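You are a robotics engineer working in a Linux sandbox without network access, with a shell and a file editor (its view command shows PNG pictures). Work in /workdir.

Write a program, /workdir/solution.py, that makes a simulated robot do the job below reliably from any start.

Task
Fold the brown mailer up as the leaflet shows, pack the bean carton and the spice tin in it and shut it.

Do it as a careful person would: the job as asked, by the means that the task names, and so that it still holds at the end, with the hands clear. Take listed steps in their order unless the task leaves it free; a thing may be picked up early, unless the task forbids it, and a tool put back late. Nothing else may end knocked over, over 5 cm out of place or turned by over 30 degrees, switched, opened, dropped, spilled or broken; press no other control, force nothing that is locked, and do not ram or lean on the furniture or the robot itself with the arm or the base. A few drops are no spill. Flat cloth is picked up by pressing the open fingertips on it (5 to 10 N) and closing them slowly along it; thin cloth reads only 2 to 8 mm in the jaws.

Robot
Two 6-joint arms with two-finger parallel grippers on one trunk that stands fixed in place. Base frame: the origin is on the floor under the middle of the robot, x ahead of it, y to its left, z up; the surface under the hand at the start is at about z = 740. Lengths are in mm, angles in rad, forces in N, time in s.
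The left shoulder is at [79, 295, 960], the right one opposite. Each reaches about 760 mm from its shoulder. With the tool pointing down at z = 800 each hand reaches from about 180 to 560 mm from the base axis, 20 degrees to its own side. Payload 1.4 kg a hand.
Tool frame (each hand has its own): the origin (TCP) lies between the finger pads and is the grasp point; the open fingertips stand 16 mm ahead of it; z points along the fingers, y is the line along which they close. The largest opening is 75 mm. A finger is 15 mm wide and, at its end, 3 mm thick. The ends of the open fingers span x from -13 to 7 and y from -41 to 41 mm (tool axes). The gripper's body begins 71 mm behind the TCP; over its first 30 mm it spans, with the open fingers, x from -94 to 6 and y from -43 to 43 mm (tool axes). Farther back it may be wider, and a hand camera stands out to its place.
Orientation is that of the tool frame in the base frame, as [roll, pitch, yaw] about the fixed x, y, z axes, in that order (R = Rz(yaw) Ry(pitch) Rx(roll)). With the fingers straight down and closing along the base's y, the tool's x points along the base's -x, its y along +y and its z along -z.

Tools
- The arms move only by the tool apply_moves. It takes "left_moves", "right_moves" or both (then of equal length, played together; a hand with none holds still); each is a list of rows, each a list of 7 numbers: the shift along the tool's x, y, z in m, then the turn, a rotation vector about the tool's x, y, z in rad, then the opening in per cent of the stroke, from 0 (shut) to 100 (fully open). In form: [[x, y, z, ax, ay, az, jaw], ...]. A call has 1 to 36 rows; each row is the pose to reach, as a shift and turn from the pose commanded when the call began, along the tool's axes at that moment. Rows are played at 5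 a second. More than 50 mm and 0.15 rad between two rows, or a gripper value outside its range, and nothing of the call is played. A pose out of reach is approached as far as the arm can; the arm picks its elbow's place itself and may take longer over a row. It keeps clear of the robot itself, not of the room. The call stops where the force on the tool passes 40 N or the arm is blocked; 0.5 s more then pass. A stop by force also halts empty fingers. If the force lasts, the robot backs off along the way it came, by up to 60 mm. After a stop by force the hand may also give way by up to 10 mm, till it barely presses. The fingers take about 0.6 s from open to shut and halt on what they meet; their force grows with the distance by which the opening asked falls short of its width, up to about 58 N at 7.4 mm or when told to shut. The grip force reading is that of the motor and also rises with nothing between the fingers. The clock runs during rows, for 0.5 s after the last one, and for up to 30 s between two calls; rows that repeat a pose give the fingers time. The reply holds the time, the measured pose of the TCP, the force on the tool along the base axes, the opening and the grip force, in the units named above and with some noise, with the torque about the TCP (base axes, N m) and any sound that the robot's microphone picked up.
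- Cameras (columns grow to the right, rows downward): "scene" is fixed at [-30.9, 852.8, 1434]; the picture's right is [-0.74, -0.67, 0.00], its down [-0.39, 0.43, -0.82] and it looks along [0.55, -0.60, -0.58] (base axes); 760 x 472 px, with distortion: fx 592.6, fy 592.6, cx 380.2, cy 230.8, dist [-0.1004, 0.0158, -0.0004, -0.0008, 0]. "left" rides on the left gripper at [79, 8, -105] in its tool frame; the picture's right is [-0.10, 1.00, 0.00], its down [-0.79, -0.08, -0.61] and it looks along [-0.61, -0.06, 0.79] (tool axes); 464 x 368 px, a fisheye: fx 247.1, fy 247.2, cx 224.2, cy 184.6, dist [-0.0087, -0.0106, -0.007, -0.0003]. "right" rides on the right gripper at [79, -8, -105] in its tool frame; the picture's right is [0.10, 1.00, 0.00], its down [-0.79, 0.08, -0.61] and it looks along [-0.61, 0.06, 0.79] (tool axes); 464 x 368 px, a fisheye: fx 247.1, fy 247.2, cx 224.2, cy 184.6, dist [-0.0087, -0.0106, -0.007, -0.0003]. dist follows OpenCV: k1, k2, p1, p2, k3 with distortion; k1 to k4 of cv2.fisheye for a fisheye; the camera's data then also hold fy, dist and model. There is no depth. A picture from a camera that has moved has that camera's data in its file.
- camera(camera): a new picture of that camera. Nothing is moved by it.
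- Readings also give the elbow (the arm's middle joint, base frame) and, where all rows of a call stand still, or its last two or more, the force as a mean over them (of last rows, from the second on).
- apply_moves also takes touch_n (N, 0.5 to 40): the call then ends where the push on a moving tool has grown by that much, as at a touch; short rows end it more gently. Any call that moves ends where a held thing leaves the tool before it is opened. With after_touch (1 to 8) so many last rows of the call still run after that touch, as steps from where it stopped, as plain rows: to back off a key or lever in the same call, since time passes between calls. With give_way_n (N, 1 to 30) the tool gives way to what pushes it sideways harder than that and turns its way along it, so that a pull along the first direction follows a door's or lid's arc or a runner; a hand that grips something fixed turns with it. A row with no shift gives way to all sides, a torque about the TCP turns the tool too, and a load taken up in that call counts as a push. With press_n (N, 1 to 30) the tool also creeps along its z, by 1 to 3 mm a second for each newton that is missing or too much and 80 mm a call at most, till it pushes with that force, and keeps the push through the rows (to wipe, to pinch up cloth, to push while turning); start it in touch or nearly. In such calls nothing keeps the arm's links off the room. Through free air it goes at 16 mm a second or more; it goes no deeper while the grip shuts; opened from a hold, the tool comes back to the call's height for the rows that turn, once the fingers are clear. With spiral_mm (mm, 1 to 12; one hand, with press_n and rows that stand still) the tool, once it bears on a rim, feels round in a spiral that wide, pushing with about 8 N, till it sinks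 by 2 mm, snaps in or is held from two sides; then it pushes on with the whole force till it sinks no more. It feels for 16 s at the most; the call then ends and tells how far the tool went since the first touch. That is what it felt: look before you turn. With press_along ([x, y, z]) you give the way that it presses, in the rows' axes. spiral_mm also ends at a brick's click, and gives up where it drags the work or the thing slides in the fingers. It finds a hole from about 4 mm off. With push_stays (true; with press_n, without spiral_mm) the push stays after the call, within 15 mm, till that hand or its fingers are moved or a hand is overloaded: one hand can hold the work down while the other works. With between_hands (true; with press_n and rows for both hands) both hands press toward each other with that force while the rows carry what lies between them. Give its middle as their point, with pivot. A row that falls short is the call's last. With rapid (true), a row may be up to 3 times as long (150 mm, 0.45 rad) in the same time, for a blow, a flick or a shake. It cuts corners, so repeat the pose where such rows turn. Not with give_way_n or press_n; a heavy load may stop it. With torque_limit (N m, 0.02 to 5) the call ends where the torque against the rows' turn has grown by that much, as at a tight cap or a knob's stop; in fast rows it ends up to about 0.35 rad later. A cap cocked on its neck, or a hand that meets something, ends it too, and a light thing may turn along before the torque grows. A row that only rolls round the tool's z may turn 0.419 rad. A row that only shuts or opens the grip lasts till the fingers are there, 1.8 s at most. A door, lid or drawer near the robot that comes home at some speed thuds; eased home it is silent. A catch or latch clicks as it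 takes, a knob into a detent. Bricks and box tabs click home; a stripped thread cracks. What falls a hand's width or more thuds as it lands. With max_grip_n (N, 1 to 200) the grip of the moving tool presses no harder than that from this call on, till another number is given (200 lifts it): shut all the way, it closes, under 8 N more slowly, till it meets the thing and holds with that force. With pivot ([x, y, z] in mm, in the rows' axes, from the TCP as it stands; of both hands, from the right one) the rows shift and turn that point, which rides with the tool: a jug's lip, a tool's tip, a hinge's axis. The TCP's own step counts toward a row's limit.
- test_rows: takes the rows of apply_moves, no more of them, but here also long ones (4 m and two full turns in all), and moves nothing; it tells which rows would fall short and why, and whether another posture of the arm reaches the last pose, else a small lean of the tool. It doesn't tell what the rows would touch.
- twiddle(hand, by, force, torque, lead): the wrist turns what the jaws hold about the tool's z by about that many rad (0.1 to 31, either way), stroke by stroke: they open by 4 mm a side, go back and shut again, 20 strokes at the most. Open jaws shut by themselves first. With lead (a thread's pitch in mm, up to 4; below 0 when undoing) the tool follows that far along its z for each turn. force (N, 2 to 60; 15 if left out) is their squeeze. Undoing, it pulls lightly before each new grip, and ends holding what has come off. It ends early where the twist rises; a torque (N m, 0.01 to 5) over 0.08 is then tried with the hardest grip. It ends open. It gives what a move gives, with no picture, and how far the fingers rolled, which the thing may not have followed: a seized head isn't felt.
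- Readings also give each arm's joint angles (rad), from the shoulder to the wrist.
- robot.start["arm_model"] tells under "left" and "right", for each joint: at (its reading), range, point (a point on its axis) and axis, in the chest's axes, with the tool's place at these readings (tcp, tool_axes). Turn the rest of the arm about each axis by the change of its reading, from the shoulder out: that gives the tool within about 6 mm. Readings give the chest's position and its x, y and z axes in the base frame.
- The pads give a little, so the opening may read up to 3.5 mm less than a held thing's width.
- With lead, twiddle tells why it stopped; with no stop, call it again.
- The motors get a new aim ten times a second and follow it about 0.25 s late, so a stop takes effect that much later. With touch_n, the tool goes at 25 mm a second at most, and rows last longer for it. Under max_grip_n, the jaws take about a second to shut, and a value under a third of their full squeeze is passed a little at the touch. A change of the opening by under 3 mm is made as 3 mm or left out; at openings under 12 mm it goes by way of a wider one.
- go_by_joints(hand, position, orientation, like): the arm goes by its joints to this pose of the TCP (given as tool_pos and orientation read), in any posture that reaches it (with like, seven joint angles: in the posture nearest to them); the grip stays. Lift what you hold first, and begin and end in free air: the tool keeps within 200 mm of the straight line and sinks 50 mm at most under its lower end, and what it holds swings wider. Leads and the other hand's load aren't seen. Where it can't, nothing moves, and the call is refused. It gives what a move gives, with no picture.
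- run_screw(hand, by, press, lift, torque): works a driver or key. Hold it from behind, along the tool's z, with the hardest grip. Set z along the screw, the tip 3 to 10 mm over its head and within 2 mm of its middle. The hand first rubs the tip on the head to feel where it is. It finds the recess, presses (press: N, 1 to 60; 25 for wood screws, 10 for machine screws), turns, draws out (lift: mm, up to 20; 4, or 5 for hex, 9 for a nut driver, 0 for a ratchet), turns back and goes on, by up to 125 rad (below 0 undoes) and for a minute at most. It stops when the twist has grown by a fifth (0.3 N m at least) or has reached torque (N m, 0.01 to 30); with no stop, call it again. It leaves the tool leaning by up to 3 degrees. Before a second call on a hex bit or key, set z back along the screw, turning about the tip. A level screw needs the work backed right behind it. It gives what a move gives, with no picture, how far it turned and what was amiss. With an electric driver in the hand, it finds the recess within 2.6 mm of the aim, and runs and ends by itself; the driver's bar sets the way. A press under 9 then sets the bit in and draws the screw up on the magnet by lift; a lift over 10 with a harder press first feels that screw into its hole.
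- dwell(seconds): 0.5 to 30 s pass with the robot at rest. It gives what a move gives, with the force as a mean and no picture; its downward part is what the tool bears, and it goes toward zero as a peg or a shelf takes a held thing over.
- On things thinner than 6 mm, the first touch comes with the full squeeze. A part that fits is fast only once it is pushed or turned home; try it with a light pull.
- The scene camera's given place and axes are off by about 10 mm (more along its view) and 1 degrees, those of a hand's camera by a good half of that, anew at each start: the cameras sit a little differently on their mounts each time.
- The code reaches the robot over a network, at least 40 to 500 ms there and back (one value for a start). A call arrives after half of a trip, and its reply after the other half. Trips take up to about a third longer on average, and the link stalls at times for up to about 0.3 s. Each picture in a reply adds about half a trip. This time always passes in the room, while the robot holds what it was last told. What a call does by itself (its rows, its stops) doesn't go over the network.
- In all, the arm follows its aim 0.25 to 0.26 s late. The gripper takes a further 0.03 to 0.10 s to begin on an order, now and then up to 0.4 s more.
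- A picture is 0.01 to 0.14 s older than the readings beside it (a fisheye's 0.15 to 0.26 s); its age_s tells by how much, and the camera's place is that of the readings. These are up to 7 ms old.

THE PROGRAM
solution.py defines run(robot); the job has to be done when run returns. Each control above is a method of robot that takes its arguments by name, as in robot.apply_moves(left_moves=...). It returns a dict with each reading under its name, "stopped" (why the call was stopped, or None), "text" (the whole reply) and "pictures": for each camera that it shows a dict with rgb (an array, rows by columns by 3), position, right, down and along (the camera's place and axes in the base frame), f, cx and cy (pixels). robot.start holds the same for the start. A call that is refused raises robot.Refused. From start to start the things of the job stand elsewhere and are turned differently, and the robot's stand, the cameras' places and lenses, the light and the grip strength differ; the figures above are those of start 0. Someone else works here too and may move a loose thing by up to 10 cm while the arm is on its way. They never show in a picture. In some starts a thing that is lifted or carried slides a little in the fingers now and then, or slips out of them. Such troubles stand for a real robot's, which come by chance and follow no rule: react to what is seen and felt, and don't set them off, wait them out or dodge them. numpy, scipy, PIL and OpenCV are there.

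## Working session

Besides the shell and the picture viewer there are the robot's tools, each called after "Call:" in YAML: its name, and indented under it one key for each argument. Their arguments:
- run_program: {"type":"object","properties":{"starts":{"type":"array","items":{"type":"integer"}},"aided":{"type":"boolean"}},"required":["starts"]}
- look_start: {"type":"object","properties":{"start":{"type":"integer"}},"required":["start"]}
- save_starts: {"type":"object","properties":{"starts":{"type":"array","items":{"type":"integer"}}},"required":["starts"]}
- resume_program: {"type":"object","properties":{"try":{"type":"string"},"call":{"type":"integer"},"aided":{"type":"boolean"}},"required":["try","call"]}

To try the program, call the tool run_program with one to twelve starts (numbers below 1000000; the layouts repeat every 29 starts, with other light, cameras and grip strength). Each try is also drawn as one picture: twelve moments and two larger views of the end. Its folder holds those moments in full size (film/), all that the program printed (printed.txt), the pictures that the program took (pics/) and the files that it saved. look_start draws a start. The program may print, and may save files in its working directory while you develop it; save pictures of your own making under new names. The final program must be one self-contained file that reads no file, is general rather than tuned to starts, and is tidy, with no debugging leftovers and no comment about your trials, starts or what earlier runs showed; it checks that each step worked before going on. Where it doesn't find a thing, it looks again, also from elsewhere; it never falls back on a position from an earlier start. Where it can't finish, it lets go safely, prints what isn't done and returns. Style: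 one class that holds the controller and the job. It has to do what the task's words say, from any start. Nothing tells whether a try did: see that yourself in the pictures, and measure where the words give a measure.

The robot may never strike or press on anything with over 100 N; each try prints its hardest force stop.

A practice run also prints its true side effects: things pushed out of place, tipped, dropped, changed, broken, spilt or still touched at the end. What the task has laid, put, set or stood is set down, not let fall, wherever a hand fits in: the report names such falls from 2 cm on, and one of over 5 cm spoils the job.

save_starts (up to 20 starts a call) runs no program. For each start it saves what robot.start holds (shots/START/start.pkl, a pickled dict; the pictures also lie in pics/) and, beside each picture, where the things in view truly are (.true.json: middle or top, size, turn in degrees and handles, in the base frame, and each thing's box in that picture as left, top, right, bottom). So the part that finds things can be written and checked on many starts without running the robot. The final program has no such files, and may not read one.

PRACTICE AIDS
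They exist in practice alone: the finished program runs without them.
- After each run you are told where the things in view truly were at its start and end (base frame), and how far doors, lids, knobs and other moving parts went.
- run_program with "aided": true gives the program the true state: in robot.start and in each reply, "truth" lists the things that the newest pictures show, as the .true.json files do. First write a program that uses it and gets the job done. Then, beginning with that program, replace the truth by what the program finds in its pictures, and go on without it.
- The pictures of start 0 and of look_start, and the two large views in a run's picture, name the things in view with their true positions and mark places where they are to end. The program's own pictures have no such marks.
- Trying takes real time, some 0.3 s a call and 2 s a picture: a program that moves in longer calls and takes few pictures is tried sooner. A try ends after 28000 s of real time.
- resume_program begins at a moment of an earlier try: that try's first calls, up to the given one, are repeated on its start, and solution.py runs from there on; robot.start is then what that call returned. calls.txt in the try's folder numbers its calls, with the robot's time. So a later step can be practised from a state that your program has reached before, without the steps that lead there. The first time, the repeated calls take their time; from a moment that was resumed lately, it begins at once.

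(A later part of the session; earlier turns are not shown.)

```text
truly, parts that move: brown mailer left back ear turns from 90 (shut) to 0 (open) degrees: 0 at the start, -28.2 to 165.1 on the way, 89.6 at the end; brown mailer left lid wing turns from 90 (shut) to 0 (open) degrees: 0 at the start, 0 to 172 on the way, 89.2 at the end; brown mailer left inner wall turns from 90 (shut) to 0 (open) degrees: 0 at the start, -1.3 to 111.1 on the way, 91 at the end; brown mailer left wall top turns from 90 (shut) to 0 (open) degrees: 0 at the start, -0.1 to 91.5 on the way, 88.4 at the end; brown mailer left outer wall turns from 90 (shut) to 0 (open) degrees: 0 at the start, 0 to 90.5 on the way, 89.6 at the end; brown mailer lid turns from 90 (shut) to 0 (open) degrees: -0 at the start, -31.2 to 91.1 on the way, 91.1 at the end; brown mailer left front ear turns from 90 (shut) to 0 (open) degrees: -0 at the start, -61.2 to 154 on the way, 89.5 at the end; brown mailer back wall turns from 90 (shut) to 0 (open) degrees: -0 at the start, -0 to 149 on the way, 91.1 at the end

start 176: the program ran to its end; ended at 1601 s after 930 calls; force stops 0; side effects: none; picture: runs/161_start176/film.png
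truly, at the start (base frame, mm): brown mailer middle [457.0, -102.0, 741.0], turned -133.0 degrees; bean carton middle [328.0, 281.0, 751.0], turned -33.0 degrees; brown mailer inside top [460.0, -105.0, 743.0], turned -133.0 degrees; spice tin middle [373.0, -355.0, 749.0], turned 41.0 degrees; brown mailer front wall middle [387.0, -37.0, 741.0], turned to 0.0 degrees (shut 90.0, open 0.0); brown mailer right front ear middle [301.0, -131.0, 741.0], turned to -0.0 degrees (shut 90.0, open 0.0); brown mailer left front ear middle [475.0, 56.0, 741.0], turned to -0.0 degrees (shut 90.0, open 0.0); brown mailer right outer wall middle [364.0, -203.0, 741.0], turned to 0.0 degrees (shut 90.0, open 0.0); brown mailer right inner wall middle [313.0, -257.0, 741.0], turned to 0.0 degrees (shut 90.0, open 0.0); brown mailer left outer wall middle [551.0, -1.0, 741.0], turned to 0.0 degrees (shut 90.0, open 0.0); brown mailer right wall top middle [338.0, -230.0, 741.0], turned to 0.0 degrees (shut 90.0, open 0.0); brown mailer left wall top middle [576.0, 26.0, 741.0], turned to 0.0 degrees (shut 90.0, open 0.0); brown mailer left inner wall middle [601.0, 53.0, 741.0], turned to 0.0 degrees (shut 90.0, open 0.0); brown mailer right back ear middle [440.0, -259.0, 741.0], turned to 0.0 degrees (shut 90.0, open 0.0); brown mailer back wall middle [527.0, -167.0, 741.0], turned to -0.0 degrees (shut 90.0, open 0.0); brown mailer right lid wing middle [517.0, -317.0, 741.0], turned to 0.0 degrees (shut 90.0, open 0.0)
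truly, at the end (base frame, mm): brown mailer right wall top middle [447.0, -107.0, 810.0], turned to 88.7 degrees (shut 90.0, open 0.0); brown mailer left wall top middle [426.0, 92.0, 810.0], turned to 88.3 degrees (shut 90.0, open 0.0); brown mailer right outer wall middle [447.0, -110.0, 776.0], turned to 89.6 degrees (shut 90.0, open 0.0); brown mailer right inner wall middle [447.0, -103.0, 776.0], turned to 90.7 degrees (shut 90.0, open 0.0); brown mailer left outer wall middle [426.0, 96.0, 776.0], turned to 89.6 degrees (shut 90.0, open 0.0); brown mailer left inner wall middle [427.0, 89.0, 776.0], turned to 91.1 degrees (shut 90.0, open 0.0); brown mailer left lid wing middle [428.0, 85.0, 782.0], turned to 89.1 degrees (shut 90.0, open 0.0); brown mailer front wall middle [375.0, -14.0, 775.0], turned to 89.2 degrees (shut 90.0, open 0.0); brown mailer tuck flap middle [378.0, -13.0, 774.0], turned to 88.5 degrees (shut 90.0, open 0.0); brown mailer lid middle [437.0, -7.0, 807.0], turned to 91.1 degrees (shut 90.0, open 0.0)
truly, parts that move: brown mailer front wall turns from 90 (shut) to 0 (open) degrees: 0 at the start, 0 to 154.7 on the way, 89.2 at the end; brown mailer right front ear turns from 90 (shut) to 0 (open) degrees: -0 at the start, -56.3 to 147.5 on the way, 89.5 at the end; brown mailer left front ear turns from 90 (shut) to 0 (open) degrees: -0 at the start, -56.3 to 152.4 on the way, 89.5 at the end; brown mailer right outer wall turns from 90 (shut) to 0 (open) degrees: 0 at the start, 0 to 90.4 on the way, 89.6 at the end; brown mailer right inner wall turns from 90 (shut) to 0 (open) degrees: 0 at the start, -1.5 to 109.3 on the way, 90.7 at the end; brown mailer left outer wall turns from 90 (shut) to 0 (open) degrees: 0 at the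 start, 0 to 90.4 on the way, 89.6 at the end; brown mailer right wall top turns from 90 (shut) to 0 (open) degrees: 0 at the start, 0 to 99.8 on the way, 88.7 at the end; brown mailer left wall top turns from 90 (shut) to 0 (open) degrees: 0 at the start, 0 to 90.1 on the way, 88.3 at the end

start 177: the program ran to its end; ended at 1852 s after 1075 calls; force stops 0; side effects: none; picture: runs/161_start177/film.png
truly, at the start (base frame, mm): brown mailer middle [452.0, -4.0, 741.0], turned -64.0 degrees; bean carton middle [418.0, 373.0, 751.0], turned 166.0 degrees; brown mailer inside top [455.0, -2.0, 743.0], turned -64.0 degrees; spice tin middle [515.0, -398.0, 749.0], turned -27.0 degrees; brown mailer right front ear middle [423.0, -160.0, 741.0], turned to -0.0 degrees (shut 90.0, open 0.0); brown mailer left front ear middle [311.0, 70.0, 741.0], turned to -0.0 degrees (shut 90.0, open 0.0); brown mailer left wall top middle [376.0, 153.0, 741.0], turned to 0.0 degrees (shut 90.0, open 0.0); brown mailer left inner wall middle [360.0, 186.0, 741.0], turned to 0.0 degrees (shut 90.0, open 0.0); brown mailer left outer wall middle [392.0, 120.0, 741.0], turned to 0.0 degrees (shut 90.0, open 0.0); brown mailer front wall middle [366.0, -46.0, 741.0], turned to 0.0 degrees (shut 90.0, open 0.0); brown mailer right outer wall middle [512.0, -128.0, 741.0], turned to 0.0 degrees (shut 90.0, open 0.0); brown mailer right wall top middle [528.0, -161.0, 741.0], turned to 0.0 degrees (shut 90.0, open 0.0); brown mailer right inner wall middle [544.0, -195.0, 741.0], turned to 0.0 degrees (shut 90.0, open 0.0); brown mailer left back ear middle [481.0, 152.0, 741.0], turned to 0.0 degrees (shut 90.0, open 0.0); brown mailer back wall middle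 [538.0, 38.0, 741.0], turned to -0.0 degrees (shut 90.0, open 0.0); brown mailer right back ear middle [592.0, -78.0, 741.0], turned to 0.0 degrees (shut 90.0, open 0.0)
truly, at the end (base frame, mm): brown mailer left wall top middle [440.0, 96.0, 810.0], turned to 87.5 degrees (shut 90.0, open 0.0); brown mailer right wall top middle [451.0, -104.0, 810.0], turned to 89.9 degrees (shut 90.0, open 0.0); brown mailer left outer wall middle [440.0, 99.0, 776.0], turned to 89.6 degrees (shut 90.0, open 0.0); brown mailer right outer wall middle [451.0, -107.0, 776.0], turned to 89.6 degrees (shut 90.0, open 0.0); brown mailer left inner wall middle [440.0, 92.0, 776.0], turned to 91.9 degrees (shut 90.0, open 0.0); brown mailer left lid wing middle [441.0, 88.0, 782.0], turned to 89.2 degrees (shut 90.0, open 0.0); brown mailer right lid wing middle [451.0, -96.0, 782.0], turned to 89.1 degrees (shut 90.0, open 0.0); brown mailer right inner wall middle [451.0, -100.0, 776.0], turned to 89.5 degrees (shut 90.0, open 0.0); brown mailer front wall middle [384.0, -7.0, 775.0], turned to 89.2 degrees (shut 90.0, open 0.0); brown mailer lid middle [446.0, -4.0, 807.0], turned to 91.1 degrees (shut 90.0, open 0.0); brown mailer back wall middle [506.0, -1.0, 776.0], turned to 91.1 degrees (shut 90.0, open 0.0)
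truly, parts that move: brown mailer right front ear turns from 90 (shut) to 0 (open) degrees: -0 at the start, -61.7 to 146.9 on the way, 89.5 at the end; brown mailer left front ear turns from 90 (shut) to 0 (open) degrees: -0 at the start, -61.7 to 146 on the way, 89.5 at the end; brown mailer left wall top turns from 90 (shut) to 0 (open) degrees: 0 at the start, -0.1 to 89.4 on the way, 87.5 at the end; brown mailer left inner wall turns from 90 (shut) to 0 (open) degrees: 0 at the start, -1.2 to 118.7 on the way, 91.9 at the end; brown mailer left outer wall turns from 90 (shut) to 0 (open) degrees: 0 at the start, -0.6 to 90.7 on the way, 89.6 at the end; brown mailer front wall turns from 90 (shut) to 0 (open) degrees: 0 at the start, 0 to 156.4 on the way, 89.2 at the end; brown mailer right outer wall turns from 90 (shut) to 0 (open) degrees: 0 at the start, 0 to 90.4 on the way, 89.6 at the end; brown mailer right wall top turns from 90 (shut) to 0 (open) degrees: 0 at the start, 0 to 98.4 on the way, 89.9 at the end
Trouble: the bean carton has slipped from the fingers

start 178: the program ran to its end; ended at 1661 s after 962 calls; force stops 0; side effects: none; picture: runs/161_start178/film.png
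truly, at the start (base frame, mm): brown mailer middle [310.0, -58.0, 741.0], turned -135.0 degrees; bean carton middle [241.0, 250.0, 751.0], turned -81.0 degrees; brown mailer inside top [312.0, -61.0, 743.0], turned -135.0 degrees; spice tin middle [321.0, -505.0, 749.0], turned 67.0 degrees; brown mailer front wall middle [242.0, 10.0, 741.0], turned to 0.0 degrees (shut 90.0, open 0.0); brown mailer left front ear middle [334.0, 99.0, 741.0], turned to -0.0 degrees (shut 90.0, open 0.0); brown mailer right lid wing middle [360.0, -276.0, 741.0], turned to 0.0 degrees (shut 90.0, open 0.0); brown mailer left outer wall middle [407.0, 39.0, 741.0], turned to 0.0 degrees (shut 90.0, open 0.0); brown mailer right back ear middle [285.0, -215.0, 741.0], turned to 0.0 degrees (shut 90.0, open 0.0); brown mailer left wall top middle [434.0, 65.0, 741.0], turned to 0.0 degrees (shut 90.0, open 0.0); brown mailer right front ear middle [153.0, -81.0, 741.0], turned to -0.0 degrees (shut 90.0, open 0.0); brown mailer lid middle [443.0, -192.0, 741.0], turned to -0.0 degrees (shut 90.0, open 0.0); brown mailer back wall middle [377.0, -126.0, 741.0], turned to -0.0 degrees (shut 90.0, open 0.0); brown mailer left inner wall middle [460.0, 91.0, 741.0], turned to 0.0 degrees (shut 90.0, open 0.0); brown mailer tuck flap middle [507.0, -256.0, 741.0], turned to -0.0 degrees (shut 90.0, open 0.0); brown mailer right outer wall middle [212.0, -155.0, 741.0], turned to 0.0 degrees (shut 90.0, open 0.0)
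truly, at the end (base frame, mm): brown mailer right wall top middle [439.0, -106.0, 810.0], turned to 89.8 degrees (shut 90.0, open 0.0); brown mailer left wall top middle [418.0, 94.0, 810.0], turned to 88.9 degrees (shut 90.0, open 0.0); brown mailer left outer wall middle [418.0, 97.0, 776.0], turned to 89.6 degrees (shut 90.0, open 0.0); brown mailer right outer wall middle [439.0, -109.0, 776.0], turned to 89.6 degrees (shut 90.0, open 0.0); brown mailer right lid wing middle [439.0, -98.0, 782.0], turned to 89.1 degrees (shut 90.0, open 0.0); brown mailer right inner wall middle [438.0, -102.0, 776.0], turned to 89.6 degrees (shut 90.0, open 0.0); brown mailer left inner wall middle [419.0, 90.0, 776.0], turned to 90.5 degrees (shut 90.0, open 0.0); brown mailer left lid wing middle [420.0, 86.0, 782.0], turned to 89.3 degrees (shut 90.0, open 0.0); leaflet middle [607.0, 270.0, 873.0], turned -73.0 degrees; brown mailer front wall middle [367.0, -12.0, 775.0], turned to 89.2 degrees (shut 90.0, open 0.0); brown mailer lid middle [429.0, -6.0, 807.0], turned to 91.1 degrees (shut 90.0, open 0.0)
truly, parts that move: brown mailer front wall turns from 90 (shut) to 0 (open) degrees: 0 at the start, 0 to 156.6 on the way, 89.2 at the end; brown mailer left front ear turns from 90 (shut) to 0 (open) degrees: -0 at the start, -62.9 to 152 on the way, 89.5 at the end; brown mailer right lid wing turns from 90 (shut) to 0 (open) degrees: 0 at the start, -0.2 to 161.9 on the way, 89.1 at the end; brown mailer left outer wall turns from 90 (shut) to 0 (open) degrees: 0 at the start, 0 to 90.5 on the way, 89.6 at the end; brown mailer right back ear turns from 90 (shut) to 0 (open) degrees: 0 at the start, -21.3 to 160.6 on the way, 89.6 at the end; brown mailer left wall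 top turns from 90 (shut) to 0 (open) degrees: 0 at the start, 0 to 90.8 on the way, 88.9 at the end; brown mailer right front ear turns from 90 (shut) to 0 (open) degrees: -0 at the start, -62.9 to 149.3 on the way, 89.5 at the end; brown mailer lid turns from 90 (shut) to 0 (open) degrees: -0 at the start, -30.2 to 91.1 on the way, 91.1 at the end
```

View /workdir/runs/161_start174/film.png

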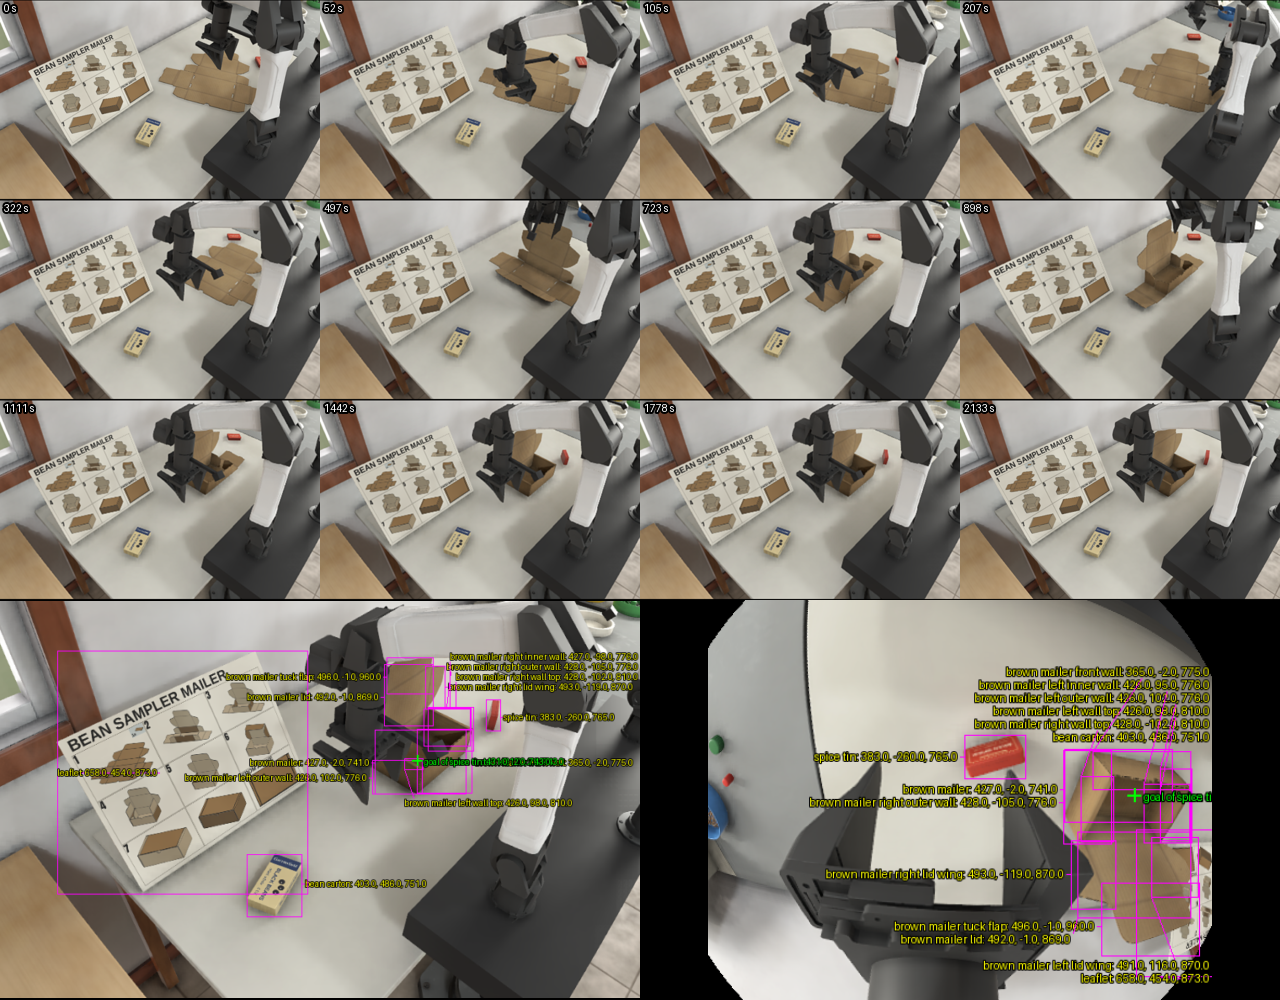

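```bash
cd /workdir && cp solution.py tmp/solution_161.py && cp -r src tmp/src_161 && sed -n 1,363p src/20_sight.py
```

```text
def solid(points):
    return np.c_[points, np.zeros(len(points))][:, :3]


def hull(points):
    return cv2.convexHull(np.float32(points[:, :2]))[:, 0]


def sampled(corners, step=4.0):
    """Points along a closed outline."""
    corners = solid(corners)
    sides = []
    for a, b in zip(corners, np.roll(corners, -1, 0)):
        count = int(np.ceil(norm(b - a) / step))
        sides.append(a + np.outer(np.arange(count) + .5, b - a) / count)
    return np.concatenate(sides)


def shape_of(outlines, thickness=0, step=4.0):
    """Faces for the edge search: points along their outlines, and the face that owns each."""
    rims = [sampled(outline, step) for outline in outlines]
    owners = np.repeat(np.arange(len(rims)), [len(rim) for rim in rims])
    return Shape(np.concatenate(rims), owners, thickness)


def filled(outlines, step):
    """Points along the outlines and all over their faces, and the face that owns each."""
    faces = []
    for outline in outlines:
        grid = product(*map(np.arange, outline.min(0) + step / 2, outline.max(0), (step, step)))
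        inner = [point for point in grid if cv2.pointPolygonTest(np.float32(outline), point, False) > 0]
        faces.append(np.r_[sampled(outline, step), solid(np.reshape(inner, (-1, 2)))])
    return Shape(np.concatenate(faces), np.repeat(np.arange(len(faces)), list(map(len, faces))), 0)


def footprint(item):
    """The item's outline from above, with its corners cut off."""
    x, y, cut = item.size[0] / 2, item.size[1] / 2, item.corner
    half = [(x - cut, -y), (x, cut - y), (x, y - cut), (x - cut, y)]
    return np.array(half + mirrored(half))


def block(item):
    corners, height = footprint(item), item.size[2]
    sides = [[(*a, 0), (*b, 0), (*b, height), (*a, height)]
             for a, b in zip(corners, np.roll(corners, 1, 0))]
    return shape_of([[(*corner, height) for corner in corners], *sides], step=2.5)


def finger_outline(side):
    """A finger of the open hand as its camera sees it."""
    inner = [(-42.6, 0, -40), (-22.2, 0, -10), (-15.4, 0, 0), (-11, 0, 5), (-3.5, 0, 12),
             (5, 0, 16.3)]
    outer = [(5, 2, 16.3), (6.5, 2.95, 14.5), (6.5, 4.8, 5), (6.5, 7.3, -10), (6.5, 10.9, -20),
             (6.5, 23.4, -50), (6.5, 24.85, -56)]
    return (np.array(inner + outer) + [0, STROKE / 2, 0]) * [1, side, 1]


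Shape = namedtuple('Shape', 'points owners thickness')
Match = namedtuple('Match', 'shape normals targets tried')
BLANK = [outline for *_, outline in PANELS.values()]
MAILER = shape_of(BLANK, 3)
FACES = filled(BLANK, 13)
FINGERS = shape_of([finger_outline(1), finger_outline(-1)], step=2)
WOBBLE = vec(.6, .6, .6, .002, .002, .002)      # how far one picture's camera may be off
MOUNT_SPREAD = vec(5, 5, 5, .008, .008, .008)
ARM_SPREAD = np.r_[np.radians([.6, .7, .7, 3.5, 1.5, 2.5]), 2.5, 2.5, 2.5, MOUNT_SPREAD, 2.5, 1.5, 1.5, .004]
HOME = np.radians([-6, 6, 99, 76, 90, -6])      # a posture in which the readings are nearly true
SURVEY = ((310, 330, 960, 0, 0), (400, 330, 1010, 0, 20), (420, 110, 1000, -10, 20),
          (330, 100, 930, -20, -5), (400, 60, 844, -90, 0), (300, 20, 834, 0, 10),
          (420, 100, 854, 20, -15), (350, 30, 864, -70, -5), (300, 250, 900, 60, 0))
SEARCH = (SURVEY[:2] + SURVEY[-1:], ((390, 470, 900, 20, 0), (280, 490, 900, 50, -5), (440, 300, 900, 0, 0)))


def project(lens, points):
    """Pixels of points that are given in the frame of a fisheye camera."""
    radius = np.hypot(points[..., 0], points[..., 1]) + 1e-9
    angle = np.arctan2(radius, points[..., 2])
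    focus, column, row, *bends = lens
    bend = np.polyval([*bends[::-1], 1], np.minimum(angle, 1.2) ** 2)
    return points[..., :2] * (focus * angle * bend / radius)[..., None] + [column, row]


def lookup(image, pixels, outside=np.nan):
    return map_coordinates(image, [pixels[..., 1], pixels[..., 0]], order=1, cval=outside)


def ramp(values, low, high):
    return np.clip((values - low) / (high - low), 0, 1)


def placed(shape, frames):
    frames = np.asarray(frames)[np.minimum(shape.owners, len(frames) - 1)]
    return np.einsum('nij,nj->ni', frames[:, :3, :3], shape.points) + frames[:, :3, 3]


def painted(size, outlines):
    mask = np.zeros(size, np.uint8)
    for outline in outlines:
        cv2.fillPoly(mask, [np.int32(outline * 16)], 1, shift=4)
    return mask


def split(shape, values):
    return np.split(values, np.flatnonzero(np.diff(shape.owners)) + 1)


def hand_mask(size, lens, mount, gap):
    """The pixels that the camera's own hand hides."""
    finger = np.array([(7, 0, 17), (7, 4, 17), (-4, 0, 13), (-16, 0, 0), (-46, 0, -40),
                       (-94, 0, -57), (7, 26, -56), (7, 0, -56)]) + [0, gap / 2, 0]
    body = np.array([(x, y, z) for x in (7, -94) for y in (-55, 55) for z in (-56, -200)])
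    hulls = []
    for corners in (finger, finger * [1, -1, 1], body):
        shares = np.linspace(0, .5, 4)[:, None, None, None]
        points = (shares * corners + (1 - shares) * corners[:, None]).reshape(-1, 3)
        hulls.append(hull(project(lens, apply(inv(mount), points))))
    return cv2.dilate(painted(size, hulls), np.ones((7, 7))) > 0


def tones(rgb):
    """How warm, how red and how light each pixel is."""
    red, green, blue = cv2.split(np.log(cv2.GaussianBlur(np.float32(rgb), (0, 0), .7) + 4))
    return np.array([red - blue, red - green, (red + green + blue) / 3])


def likeness(view, colour):
    """How much each pixel looks like the colour, from 0 to 1; not a number where it is hidden."""
    warm, red, light = view.tones
    share = {'brown': ramp(warm, .03, .39) * ramp(red, .5, .35), 'red': ramp(red, .15, .6),
             'cream': ramp(warm, .03, .22) * ramp(red, .15, .1) + ramp(warm, -.05, -.3),
             'blue': ramp(warm, -.05, -.3)}[colour]
    dark = (light < np.percentile(light, 80) - .8) & (share < .5)
    return np.where(view.hidden | (light < 2.8) | dark, np.nan, share)


def match_edges(image, shape, lens, frames, window):
    """Find the shape's silhouette in the image, within the window of where the frames put it."""
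    points = placed(shape, frames)
    pixels = project(lens, points)
    outlines = split(shape, pixels)
    normals = []
    for outline in outlines:
        out = (np.roll(outline, -1, 0) - np.roll(outline, 1, 0))[:, ::-1] * [1, -1]
        normals.append(out / (norm(out, axis=1)[:, None] + 1e-9) * np.sign((out * outline).sum()))
    normals = np.concatenate(normals)
    steps = np.eye(4, 3, -1)[3] * shape.thickness / 2
    shift = ((project(lens, placed(shape._replace(points=shape.points + steps), frames)) - pixels)
             * normals).sum(1)
    pixels = pixels + np.abs(shift)[:, None] * normals
    mask = np.float32(painted(image.shape, outlines))
    clear = lookup(mask, pixels[:, None] + normals[:, None] * vec(2, 3.5, 5)[:, None], 1).max(1) < .3
    offsets = np.arange(-window - 2.5, window + 2.6, .5)
    profile = lookup(image, pixels[clear, None] + normals[clear, None] * offsets[:, None])
    fall = sliding_window_view(profile, 11, 1) @ vec(1, 1, 1, 1, 1, 0, -1, -1, -1, -1, -1) / 5
    tried = np.isfinite(fall[:, 2 * window]).sum()
    fall, offsets = np.nan_to_num(fall, nan=-1), offsets[5:-5]
    best = np.clip((fall * (1 - .3 * np.abs(offsets) / window)).argmax(1), 1, len(offsets) - 2)
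    before, peak, after = (fall[np.arange(len(best)), best + step] for step in (-1, 0, 1))
    found = (peak > .35) & (np.minimum(before, after) > 0) & (peak > np.maximum(before, after) - .02)
    curve = np.maximum(2 * peak - before - after, 1e-6)
    offset = offsets[best] + np.clip(.25 * (after - before) / curve, -.5, .5)
    kept = np.flatnonzero(clear)[found]
    edges = Shape(shape.points[kept] + np.sign(shift[kept])[:, None] * steps, shape.owners[kept], 0)
    return Match(edges, normals[kept], (pixels * normals).sum(1)[kept] + offset[found], tried)


def misfit(match, lens, frames):
    return (project(lens, placed(match.shape, frames)) * match.normals).sum(1) - match.targets


def fit_edges(sights, arrange, spreads, windows):
    """The corrections with which shapes best meet their edges in the images.

    A sight is an image and a shape. From corrections of about the size of the spreads, arrange
    gives each sight's lens and its frames in the camera. Also gives the share of edges that agree.
    """
    def setups(scaled):
        return [(lens, twist(wobble * WOBBLE) @ np.asarray(frames)) for (lens, frames), wobble in
                zip(arrange(scaled[:count] * spreads), scaled[count:].reshape(-1, 6))]

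    def misfits(scaled):
        return np.concatenate([misfit(match, *setup) for match, setup in zip(matches, setups(scaled))])

    count = len(spreads)
    scaled = np.zeros(count + 6 * len(sights))
    nudges = block_diag(np.eye(count), np.tile(np.eye(6), len(sights))) / 100
    for window in windows:
        matches = [match_edges(*sight, *setup, window) for sight, setup in zip(sights, setups(scaled))]
        errors = misfits(scaled)
        slopes = np.array([misfits(scaled + nudge) - errors for nudge in nudges]).T * 100
        ends = np.cumsum([len(match.targets) for match in matches])[:-1]
        slopes = np.c_[slopes[:, :count], block_diag(*np.split(slopes[:, count:], ends))]
        step, scatter = np.zeros(len(scaled)), max(.5, window / 5)
        for width in (3, 2, 1, 1):
            left = errors + slopes @ step
            weighted = slopes.T / (4 * scatter ** 2 * (1 + (left / width / scatter) ** 2))
            step = -np.linalg.solve(weighted @ slopes + np.eye(len(step)), weighted @ errors + scaled)
        scaled = scaled + step
    return scaled[:count] * spreads, (np.abs(left) < 1).sum() / max(40, sum(m.tried for m in matches))


PLAN = np.stack(np.meshgrid(np.arange(120, 900, 4.0), np.arange(-680, 640, 4.0), indexing='ij'), -1)


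def from_above(view, image, height=0):
    """The image drawn onto the plan of the table."""
    points = np.dstack([PLAN, np.full(PLAN.shape[:2], TABLE + height)])
    return lookup(image, project(view.lens, apply(inv(view.camera), points)))


def plan_evidence(views, colour, height=0):
    """From 1 where the plan has the colour to -1 where it has not."""
    seen = np.array([from_above(view, likeness(view, colour), height) for view in views])
    return (np.nansum(2 * ramp(seen, .4, .8) - 1, 0) - .05) / (np.isfinite(seen).sum(0) + .1)


def plan_scores(evidence, outlines):
    """How well the outlines cover the evidence, up to 1, at each cell and every 5 degrees of turn."""
    half = int(np.abs(np.concatenate(outlines)).max() / 3.4) + 5
    scores = []
    for yaw in range(0, 360, 5):
        turned = [(outline @ rz(yaw)[:2, :2].T / 4 + half)[:, ::-1] for outline in outlines]
        inside = painted((2 * half + 1,) * 2, turned)
        ring = grown(inside, 16) - grown(inside, 4)
        kernel = (inside / inside.sum() - ring / ring.sum()) / 2
        scores.append(cv2.filter2D(np.float32(evidence), -1, kernel, borderType=cv2.BORDER_REPLICATE))
    return np.array(scores)


def best_poses(scores):
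    """The three poses apart from each other that score best, and their scores."""
    best, yaws = scores.max(0), 5 * scores.argmax(0)
    peaks = sorted(zip(*np.nonzero(best == cv2.dilate(best, np.ones((25, 25))))), key=best.__getitem__)
    return [(flat_pose(*PLAN[peak], yaws[peak]), best[peak]) for peak in peaks[:-4:-1]]


def find_block(item, views, area):
    """Where on this area of the plan the views show a body of the item's size and colour, or None."""
    def arrange(change):
        return [(view.lens, [inv(view.camera) @ nudged(place, *change)]) for view in views]

    evidence = np.where(area, plan_evidence(views, item.colour, item.size[2] / 2), -1)
    sights = [(likeness(view, item.colour), block(item)) for view in views]
    for place, score in best_poses(plan_scores(evidence, [footprint(item)])):
        change, agreed = fit_edges(sights, arrange, vec(10, 10, 10), (12, 8, 4, 3))
        if min(score, agreed) > .33 and score + agreed > .85:
            return nudged(place, *change)


def shading(view):
    """A picture in which the carton's print stands out: warm is high, blue or dark is low."""
    warm, _, light = view.tones
    darker = cv2.morphologyEx(np.float32(light), cv2.MORPH_BLACKHAT, np.ones((27, 27)))
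    return np.where(view.hidden | (light < 2.8), np.nan, np.clip(warm - darker, -.6, .6))


def print_patterns(points):
    """Weights and unit shades at points of the carton's top: for all of it, and for its small print."""
    shades = np.zeros(points.shape[:-1])
    for x, y, width, height, shade in PRINT:
        inside = ramp(vec(width, height) / 2 - np.abs(points - (x, y)), -1.5, 1.5).prod(-1)
        shades += inside * (shade - shades)
    for window in ((np.abs(points) < (67, 39)).all(-1), (np.abs(points - (10, 0)) < (40, 24)).all(-1)):
        yield window / window.sum(), (shades - shades[window].mean()) / shades[window].std()


def correlations(shades, patterns, weigh):
    return [weigh(shades, weights * pattern)
            / np.sqrt(weigh(shades ** 2, weights) - weigh(shades, weights) ** 2 + .0005)
            for weights, pattern in patterns]


def find_print(views, area):
    """Where on this area of the plan the views show the carton's print, however faint, or None."""
    def shades_at(points):
        seen = np.array([lookup(image, project(view.lens, apply(inv(view.camera), points)))
                         for view, image in zip(views, images)])
        return np.nansum(seen, 0) / (np.isfinite(seen).sum(0) + .01)

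    def agreement(change):
        return correlations(shades_at(apply(nudged(place, *change), fine)), patterns, np.dot)

    images, top = list(map(shading, views)), CARTON.size[2]
    plan = np.float32(shades_at(np.dstack([PLAN, np.full(area.shape, TABLE + top)])))
    scores = [np.min(correlations(plan, print_patterns((PLAN[:41, :41] - PLAN[20, 20]) @ rz(yaw)[:2, :2]),
                                  lambda image, kernel: cv2.filter2D(image, -1, kernel)), 0)
              for yaw in range(0, 360, 5)]
    fine = np.array(list(product(range(-62, 63, 2), range(-34, 35, 2), [top])))
    patterns = list(print_patterns(fine[:, :2]))
    for place, _ in best_poses(np.where(area, scores, -1)):
        change = climb(lambda change: sum(agreement(change)), np.zeros(3), np.eye(3), (2, 2, 1, 1, .5))
        if min(agreement(change)) > .64:
            return nudged(place, *change)


def cells(points):
    return (np.asarray(points)[..., :2] - PLAN[0, 0])[..., ::-1] / 4


def covered(frames, outlines):
    """The cells of the plan that the outlines cover in any of the frames."""
    return painted(PLAN.shape[:2], [cells(apply(frame, solid(outline)))
                                    for frame in frames for outline in outlines])


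def depth_in(mask):
    """How far each cell of the plan lies inside the mask."""
    return 4 * cv2.distanceTransform(np.uint8(mask > 0), cv2.DIST_L2, 5)


def grown(mask, margin):
    return np.uint8(depth_in(mask == 0) <= margin)


def least(field, points):
    """The lowest value that a field over the plan has at the points."""
    return map_coordinates(field, cells(points).T[::-1], order=1, mode='nearest').min()


def bare_table(views, blank):
    """The cells of the plan that show the plain top on which the blank lies, and its near edge."""
    grain = []
    for view in views:
        light = np.float32(view.tones[2])
        fine = np.abs(light - cv2.GaussianBlur(light, (0, 0), 2.5))
        grain.append(from_above(view, np.where(view.hidden, np.nan, fine)))
    grain = np.ma.median(np.ma.masked_invalid(grain), 0).filled(1)
    ahead = PLAN[..., 0]
    edge = ahead[(np.median(grain, 1) > .024) & (ahead[:, 0] < 360)].max(initial=ahead.min())
    plain = (cv2.medianBlur(np.uint8(grain < .03), 5) | grown(blank, 18)) & (ahead > edge)
    labels = cv2.connectedComponents(grown(depth_in(plain) > 32, 32))[1]
    return labels == np.bincount(labels[blank > 0]).argmax(), edge


def nudged(frame, x, y, yaw):
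    return pose(rz(yaw) @ frame[:3, :3], frame[:3, 3] + (x, y, 0))


def finger_sight(views):
    light = np.median([view.tones[2] for view in views], 0)
    return -2 * np.exp(light - np.percentile(light, 80)), FINGERS


def table_tone(views):
    """The warmth and redness of the grey table in these views."""
    warm, red, light = (np.array([from_above(view, np.where(view.hidden, np.nan, view.tones[index]))
                                  for view in views]) for index in range(3))
    table = light > np.nanmedian(light)
    return vec(np.percentile(warm[table], 40), np.percentile(red[table], 40), 0)


def corrected(arm, change):
    """The arm with corrections to its joints' zeros, its place, its camera's mount and its lens."""
    bias, offset, mount, lens = np.split(change, [6, 9, 15])
    offset = offset + (forward(arm, HOME + arm.bias) - forward(arm, HOME + arm.bias + bias))[:3, 3]
    return SimpleNamespace(**{**vars(arm), 'bias': arm.bias + bias, 'offset': arm.offset + offset,
                              'shift': arm.offset + offset, 'mount': twist(mount) @ arm.mount,
                              'lens': arm.lens + np.r_[lens, 0, 0, 0]})


def camera_at(arm, q):
    return pose(origin=arm.offset) @ forward(arm, q + arm.bias) @ arm.mount
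```

```bash
cd /workdir && grep -l "slipped" runs/*/printed.txt runs/*/trace.txt 2>/dev/null | sort | uniq; for f in $(grep -l "held thing left" runs/1[3-6]*/trace.txt); do echo "## $f"; grep -n "held thing left" -B1 -A2 $f | cut -c1-170 | head -12; done | head -120
```

```text
runs/128_start4/printed.txt
runs/128_start4/trace.txt
runs/132_start5/printed.txt
runs/132_start5/trace.txt
runs/133_start30/printed.txt
runs/133_start30/trace.txt
runs/138_start110/printed.txt
runs/139_start100/printed.txt
runs/139_start100/trace.txt
runs/139_start104/printed.txt
runs/139_start104/trace.txt
runs/149_start121/printed.txt
runs/150_start121/printed.txt
runs/150_start121/trace.txt
runs/152_start132/printed.txt
runs/152_start134/printed.txt
runs/152_start135/printed.txt
runs/152_start142/printed.txt
runs/161_start173/printed.txt
runs/161_start174/printed.txt
runs/161_start177/printed.txt
## runs/131_start12/trace.txt
122-[486] roll_side:1274 l(95 -17 57.0) F(-1 0 -0) g44.8/0 | innerL=58 topL=51 fearL=86 outerL=76
123:  [487] ['stopped in row 4 (left hand): the held thing left the tool; the commanded pose is now the measured one']
124-[487] roll_side:1275 l(84 -16 58.8) F(0 0 5) g34.6/3 | innerL=77 topL=34 fearL=100 back=85 outerL=92 bearL=120
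125-[488] roll_side:1276 l(91 -11 19.6) F(0 -3 2) g35.3/0 | innerL=99 topL=59 fearL=89 outerL=89 bearL=90
## runs/132_start17/trace.txt
331-[487] roll_side:1274 l(85 -12 56.1) F(1 -3 4) g49.0/1 | fearL=105 outerL=92 bearL=100 innerL=65 topL=50
332:  [488] ['stopped in row 7 (left hand): the held thing left the tool; the commanded pose is now the measured one']
333-[488] roll_side:1275 l(86 -6 31.8) F(1 -3 7) g37.0/10 | fearL=89 outerL=89 bearL=89 innerL=107 topL=38
334-[489] roll_side:1276 l(90 -6 30.0) F(0 -5 15) g30.8/22 | innerL=113
--
337-[492] press_tabs:1283 l(96 16 19.1) F(-1 -7 8) g18.5/11 | 441 2 741 -94 topL=54
338:  [493] ['stopped in row 3 (left hand): the held thing left the tool; the commanded pose is now the measured one']
339-[494] press_tabs:1284 l(100 18 17.9) F(-1 -4 9) g9.8/6 | 442 2 741 -94 front=82 back=82 innerL=121 topL=58
340-     ! r body-fearR 2@[ 42 -13  2.]
## runs/132_start21/trace.txt
359-[525] press_tabs:1283 l(95 19 21.4) F(-1 -5 9) g18.7/13 | 451 1 741 -93 topL=53
360:  [526] ['stopped in row 3 (left hand): the held thing left the tool; the commanded pose is now the measured one']
361-[527] press_tabs:1284 l(100 21 20.4) F(2 -8 10) g8.6/44 | 452 1 741 -93 innerL=122 topL=57 back=82
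362-[528] press_tabs:1290 l(100 21 18.9) F(6 -12 21) g8.6/45 | 
## runs/132_start4/trace.txt
341-[493] roll_side:1274 l(84 -8 49.5) F(2 -1 2) g48.9/1 | topL=56 innerL=66 bearL=93
342:  [494] ['stopped in row 7 (left hand): the held thing left the tool; the commanded pose is now the measured one']
343-[494] roll_side:1275 l(88 -6 24.8) F(1 -2 4) g34.8/4 | topL=48 innerL=104 bearL=89
344-[495] roll_side:1276 l(93 -4 24.9) F(-1 -0 0) g24.3/15 | 431 -90 741 -87 innerL=113
--
416-[580] press_tabs:1283 r(99 10 13.7) F(-0 -7 10) g17.8/4 | 435 -89 741 -85 topR=74 innerR=98
417:  [581] ['stopped in row 3 (right hand): the held thing left the tool; the commanded pose is now the measured one']
418-  [582] ['heard: click, click']
419-[582] press_tabs:1284 r(102 22 19.1) F(-1 -3 1) g10.3/0 | 437 -88 741 -84 topR=80 innerR=100
## runs/132_start5/trace.txt
74-[129] pick:1346 r(191 450 23.7) F(1 1 -2) g49.6/17 | 
75:  [130] ['stopped in row 7 (right hand): the held thing left the tool; the commanded pose is now the measured one']
76-[131] set_down:1359 r(-58 410 24.9) F(5 -3 1) | 
77-SNAG the spice tin has slipped from the fingers lay_out:1524 clear_way:1067 park:1079 set_down:1360 make_sure:1355
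--
363-[531] press_tabs:1283 l(96 16 19.2) F(0 -6 9) g18.7/11 | 449 -3 741 -94 back=80 topL=54
364:  [532] ['stopped in row 3 (left hand): the held thing left the tool; the commanded pose is now the measured one']
365-[533] press_tabs:1284 l(99 21 18.9) F(-2 -1 0) g10.5/3 | 450 -3 741 -95 innerL=120 topL=58
366-[534] press_tabs:1290 l(99 21 16.7) F(2 -11 19) g10.5/4 | back=82 topL=59
--
435-[618] press_tabs:1283 r(100 15 16.3) F(-1 -3 2) g17.8/5 | 457 -3 741 -89 innerR=97
436:  [619] ['stopped in row 3 (right hand): the held thing left the tool; the commanded pose is now the measured one']
## runs/132_start8/trace.txt
335-     ! l body-topL 3@[-100  25  18.] l body-innerL 3@[-100  25  18.]
336:  [490] ['stopped in row 1 (left hand): the held thing left the tool; the commanded pose is now the measured one']
337-[491] press_tabs:1290 l(101 27 19.7) F(-0 -5 14) g10.3/2 | topL=69 innerL=110
338-[492] press_tabs:1290 l(100 27 19.3) F(2 -5 16) g10.3/2 | topL=74 innerL=105
--
399-[569] press_tabs:1283 r(98 12 14.8) F(-1 -5 4) g18.2/6 | 452 1 741 -86 topR=75 innerR=97
400:  [570] ['heard: click, click', 'stopped in row 3 (right hand): the held thing left the tool; the commanded pose is now the measured one']
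401-[571] press_tabs:1284 r(100 21 18.7) F(-1 -3 1) g10.3/2 | 454 1 741 -86 topR=81 innerR=99
402-     ! l body-topL -0@[-40 -16  2.] l body-innerL 0@[-40 -16  2.]
## runs/133_start30/trace.txt
39-[74] grasp:1492 l(-77 375 24.2) F(1 -0 -3) g54.2/14 | 
40:  [75] ['stopped in row 8 (left hand): the held thing left the tool; the commanded pose is now the measured one']
41-[75] set_down:1506 l(-175 566 26.7) F(-0 -1 -0) g42.7/0 | 
42-SNAG the bean carton has slipped from the fingers lay_out:1683 clear_way:1192 park:1204 set_down:1507 make_sure:1502
--
363-[494] press_tabs:1426 l(99 29 21.6) F(7 -4 27) g10.4/6 | 
364:  [495] ['stopped in row 7 (left hand): the held thing left the tool; the commanded pose is now the measured one']
365-[496] press_tabs:1427 l(102 26 21.3) F(1 -2 -0) g9.8/2 | 440 1 741 -89 
366-[497] press_tabs:1428 l(100 26 21.0) F(-1 0 -2) g35.8/0 | 
--
700-[882] fold_flap:1571 r(36 49 162.3) F(0 -2 4) g62.3/0 | 416 -7 741 -86 tuck=121
701:  [883] ['stopped in row 6 (right hand): the held thing left the tool; the commanded pose is now the measured one']
## runs/133_start33/trace.txt
327-[466] roll_side:1407 l(85 -9 55.9) F(1 -3 4) g49.6/0 | fearL=91 topL=54 innerL=62
328:  [467] ['stopped in row 7 (left hand): the held thing left the tool; the commanded pose is now the measured one']
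329-[467] roll_side:1408 l(88 -7 32.2) F(0 -3 5) g35.1/7 | fearL=89 topL=42 innerL=105 bearL=90
330-[468] roll_side:1409 l(92 -5 31.3) F(0 -3 10) g28.9/20 | innerL=112
--
333-[471] press_tabs:1416 l(97 15 22.3) F(-0 -5 7) g18.1/12 | 444 -90 741 -92 topL=53
334:  [472] ['stopped in row 2 (left hand): the held thing left the tool; the commanded pose is now the measured one']
335-[473] press_tabs:1417 l(99 20 22.2) F(2 -6 15) g8.5/50 | 447 -91 741 -93 topL=58 innerL=122 back=82
336-[474] press_tabs:1424 l(97 24 19.8) F(2 -7 9) g14.8/1 | topL=56 innerL=118
337-     ! r body-fearR 4@[ 39 -23  2.]
338:  [475] ['stopped in row 5 (left hand): the held thing left the tool; the commanded pose is now the measured one']
339-[475] press_tabs:1424 l(98 24 20.2) F(1 -4 9) g10.0/2 | topL=60
## runs/133_start34/trace.txt
333-[469] roll_side:1411 l(97 -6 24.8) F(-1 -1 -2) g17.7/6 | topL=54
334:  [470] ['stopped in row 3 (left hand): the held thing left the tool; the commanded pose is now the measured one']
335-[471] press_tabs:1416 l(98 18 19.4) F(-1 -1 2) g16.8/1 | innerL=119 back=82
336-[472] press_tabs:1417 l(102 24 21.2) F(-0 -3 3) g8.7/17 | innerL=121 topL=58
--
467-[612] press_tabs:1416 r(104 19 17.3) F(-1 -1 0) g36.3/0 | innerR=98 topR=72
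468:  [613] ['stopped in row 4 (right hand): the held thing left the tool; the commanded pose is now the measured one']
469-[614] press_tabs:1417 r(102 25 20.3) F(-1 0 -0) g9.9/0 | innerR=104 topR=76
470-  [615] ['heard: click, click']
## runs/133_start36/trace.txt
372-[535] press_tabs:1416 l(97 15 19.4) F(-0 -5 6) g18.7/10 | 443 2 741 -93 topL=54
373:  [536] ['stopped in row 2 (left hand): the held thing left the tool; the commanded pose is now the measured one']
374-[537] press_tabs:1417 l(101 19 18.8) F(2 -6 7) g8.6/41 | 444 2 741 -93 back=82 topL=58 innerL=121
375-     ! r body-fearR 4@[ 42 -14  2.]
376-[538] press_tabs:1424 l(99 24 19.7) F(1 -7 10) g14.8/1 | topL=56 innerL=119
377:  [539] ['stopped in row 4 (left hand): the held thing left the tool; the commanded pose is now the measured one']
378-[540] press_tabs:1424 l(101 24 19.2) F(-2 -3 7) g9.7/2 | topL=61
379-[541] press_tabs:1426 l(101 26 20.1) F(2 -6 12) g10.1/3 | topL=63 innerL=116
--
396-[550] press_tabs:1426 l(96 28 21.4) F(6 -3 27) g11.5/10 | 
397:  [551] ['stopped in row 9 (left hand): the held thing left the tool; the commanded pose is now the measured one']
398-[551] press_tabs:1427 l(100 26 22.2) F(-1 -0 1) g10.1/2 | 443 2 741 -92 
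## runs/133_start37/trace.txt
340-[486] roll_side:1407 l(85 -11 55.6) F(1 -2 3) g48.8/1 | fearL=96 outerL=91 topL=52 innerL=62 bearL=97
341:  [487] ['stopped in row 7 (left hand): the held thing left the tool; the commanded pose is now the measured one']
342-[487] roll_side:1408 l(86 -3 31.4) F(-1 -1 1) g46.2/1 | fearL=89 outerL=89 topL=37 innerL=103 bearL=89
343-[488] roll_side:1409 l(91 -2 31.1) F(1 -4 10) g30.7/21 | 436 0 741 -90 innerL=112 back=78
--
346-[491] roll_side:1411 l(95 -2 31.9) F(1 -0 2) g18.5/12 | 436 -1 741 -90 topL=50 innerL=115 back=80
347:  [492] ['stopped in row 5 (left hand): the held thing left the tool; the commanded pose is now the measured one']
348-[492] press_tabs:1416 l(98 16 20.9) F(-1 1 -2) g17.0/1 | 439 0 741 -92 innerL=121
349:  [493] ['stopped in row 6 (left hand): the held thing left the tool; the commanded pose is now the measured one']
350-[493] press_tabs:1417 l(101 19 19.7) F(0 -3 3) g10.7/4 | 441 0 741 -92 topL=57
351:  [494] ['stopped in row 4 (left hand): the held thing left the tool; the commanded pose is now the measured one']
352-[494] press_tabs:1426 l(102 24 19.1) F(-0 -3 7) g10.0/2 | 442 -1 741 -93 topL=63 innerL=117 back=82
## runs/133_start41/trace.txt
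345-[495] roll_side:1407 l(84 -12 56.6) F(1 -4 6) g48.9/1 | fearL=107 outerL=93 topL=44 innerL=69 bearL=101
346:  [496] ['stopped in row 7 (left hand): the held thing left the tool; the commanded pose is now the measured one']
347-[496] roll_side:1408 l(85 -7 35.9) F(2 -4 12) g38.4/15 | fearL=89 outerL=89 topL=32 innerL=108 bearL=89
348-[497] roll_side:1409 l(88 -7 31.6) F(1 -9 27) g34.3/22 | topL=34 innerL=111 back=76
```

```bash
cd /workdir && sed -n 40,118p src/10_model.py; cat src/25_track.py | sed -n 60,110p; cat mk.sh; ls runs/161_start174/pics | tail -30 | tr '\n' ' '
```

```text
                                  np.array(outline if side > 0 else mirrored(outline)))
    return panels


PANELS = make_panels()
HINGES = list(PANELS)[1:]
WALLS = {-1: 'front', 1: 'back'}
SPOTS = [vec(x, y, 3) for x, y in ((0, -75), (0, 0), (0, 70), (0, 135), (0, 190), (0, 245),
                                   (-120, 0), (120, 0), (-180, 0), (180, 0))]   # to slide the blank by
BENCH = flat_pose(435, 0, -90)
BERTH = flat_pose(423, 0, -90)
STATION = 410           # at this x, a side of the blank can rise past the robot's mounting plate
BOWS = [vec(x, side * y) for x, y in ((0, 0), (0, 50), (-25, 100), (-40, 150)) for side in (-1, 1)]
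UNDER_LID = ((57, 335, 60), (57, 330, 7), (57, 275, 7), (70, 262, 60), (74, 240, 105), (74, 214, 133),
             (74, 191, 98), (72, 155, 45), (67, 139, 23), (63, 124, 9))    # lean, y and z
WALL_ROOM = [(-47, -190), (60, -190), (140, 330), (140, 400), (20, 460), (-47, 460)]
SIDE_ROOM = [(226, -125), (385, -58), (385, 45), (305, 95)]    # what the hands sweep, low down


def panel_frames(folds):
    """Each panel's middle plane in the mailer's frame."""
    frames = {'floor': pose(origin=1.5 * UP)}
    for name in HINGES:
        parent, point, axis, _ = PANELS[name]
        frames[name] = frames[parent] @ hinged(point, axis, folds[name])
    return frames


def side_wall(side):
    return [(name, side) for name in ('outer', 'ridge', 'inner')]


def ears(side):
    return [(f'{wall} ear', side) for wall in WALLS.values()]


def between(start, goal):
    """Poses on the table that lead from the start to the goal in small steps."""
    turn = wrap(yaw_of(goal) - yaw_of(start))
    count = 1 + int(max(norm(goal[:3, 3] - start[:3, 3]), 3.5 * abs(turn)) / 14)
    return [pose(rz(turn * share) @ start[:3, :3], (start + share * (goal - start))[:3, 3])
            for share in np.linspace(0, 1, count + 1)]


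def across(lean, tilt=10):
    """Fingers that close along the mailer's y, leaning to its front by lean and to its left."""
    return rx(-lean) @ aim(180, tilt)


def along(lean, tilt):
    """Fingers that close along the mailer's x, leaning to its left by lean and to its back."""
    return ry(lean) @ aim(90, tilt)


def in_plane(slant):
    """Fingers that straddle the lid or the tuck from above, slanting in from its right side."""
    return rz(-slant) @ rx(90)


OVER = 138              # from this angle on, the finger that bends a wall also holds the floor down
SUNK = 33               # from this angle of the lid on, its wings dip into the box
TUCKED = 120            # bent less, the tuck misses the box; bent much more, it no longer holds the lid
PIN = along(0, 40)      # the bulk of a hand that pins the floor thus faces the lid

Item = namedtuple('Item', 'name colour size corner hand tilt berth lean squeeze')
TIN = Item('spice tin', 'red', (76, 50, 18), 5, 'right', 35, (58, 6, 90), -9, 16)
CARTON = Item('bean carton', 'cream', (110, 55, 23), .5, 'left', 22, (-27, 17, 0), 17, 11)
ITEMS = (TIN, CARTON)
SIGNS = ((TIN, 'red', 1500), (CARTON, 'cream', 2000), (CARTON, 'blue', 200))    # least square mm
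PRINT = ((0, 0, 110, 55, .4), (-44, 0, 21.5, 55, -.6), (9.5, -3.7, 73, 7.5, 0), (9.5, -17.7, 63, 4.5, .2),
         (-2, 13, 10, 10, -.6), (10.5, 17.3, 10, 10, -.6), (23, 13, 10, 10, -.6))  # middle, size, shade

Step = namedtuple('Step', 'name done act hinges')
TRIES = 5

Flap = namedtuple('Flap', 'name spot inset slants push lean')
WING = Flap(('wing', 1), (134, 181), 0, (55, 72), 4, 9)
TUCK = Flap('tuck', (30, 294), 10, (45, 45), 6.5, 6)
CLAMP = WING._replace(spot=(114, 194), slants=(72, 72))
    return {**folds, 'lid': lid, 'tuck': 179.5 - lid, ('wing', 1): 89, ('wing', -1): 89}


def fit_mailer(views, box, folds, hinges):
    """The mailer's pose and folds that best explain the views, and the share of edges that agree.

    It may lie a hand's width from the box given; of its folds, only the hinges named may differ.
    """
    def unpack(state):
        return nudged(box, *state[:3] * (1, 1, .3)), confined({**folds, **dict(zip(hinges, state[3:]))})

    def framed(state):
        place, angles = unpack(state)
        return place @ np.array(list(panel_frames(angles).values()))

    def score(state):
        frames = framed(state)
        doubt = 3 * np.minimum(np.abs(state - expected)[3:], 40).sum()
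        return sum(support(clue, frames) for clue in evidence) - doubt

    def bent(angles):
        return np.r_[state[:3], [angles.get(name, old) for name, old in zip(hinges, state[3:])]]

    def arrange(change):
        frames = framed(state + change)
        return [(clue.lens, clue.inward @ frames) for clue in evidence]

    evidence, expected = list(map(clues, views)), vec(0, 0, 0, *map(folds.get, hinges))
    shifts, bends = np.split(np.eye(len(expected)), [3])
    grid = product((-70, 0, 70), (-70, 0, 70), range(-140, 141, 70))
    state = max((expected + shift @ shifts for shift in grid), key=score)
    state = climb(score, state, shifts, (24, 12, 6))
    for side in SIDES:
        state = max([state] + [bent(dict(zip(side_wall(side), angles))) for angles in ROLLS], key=score)
    moves = [*shifts, *bends] + [bends[hinges.index(PANELS[name][0])] - bend
                                 for name, bend in zip(hinges, bends) if PANELS[name][0] in hinges]
    for sizes in ((6, 3), (3, 1.5)):
        for name in hinges:
            state = max([state] + [bent({name: angle}) for angle in range(-30, 125, 5)], key=score)
        state = climb(score, state, moves, sizes)
    change, agreed = fit_edges([(likeness(view, 'brown'), MAILER) for view in views], arrange,
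                               np.full(len(state), 5.0), (8, 5, 3, 3))
    return *unpack(state + change), agreed


def shown_inside(colour, view, box):
    """How many square mm of the colour the view shows in the open box."""
    opening, square = (project(view.lens, apply(inv(view.camera) @ box, points)) for points in (
        sampled(PANELS['floor'][3] * .9) + 66 * UP, [(0, 0, 22), (10, 0, 22), (10, 10, 22), (0, 10, 22)]))
    coloured = likeness(view, colour)[painted(view.hidden.shape, [opening]) > 0] > .6
    return 100 * coloured.sum() / cv2.contourArea(np.float32(square))
#!/bin/bash
# usage: mk.sh RUN CALL  -> solution.py from tmp/job.py
cd /workdir
(echo "import sys; sys.path.insert(0,'/workdir/dev')"; echo "from harness import *"; cat tmp/job.py; echo "def run(robot): guard(resume(robot,'$1',$2),job)") > solution.py
934_left.json 934_left.png 938_left.json 938_left.png 943_right.json 943_right.png 947_right.json 947_right.png 950_right.json 950_right.png 953_right.json 953_right.png 956_right.json 956_right.png 962_right.json 962_right.png 965_right.json 965_right.png 968_right.json 968_right.png 972_right.json 972_right.png 977_right.json 977_right.png 991_right.json 991_right.png 994_right.json 994_right.png 997_right.json 997_right.png 
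```

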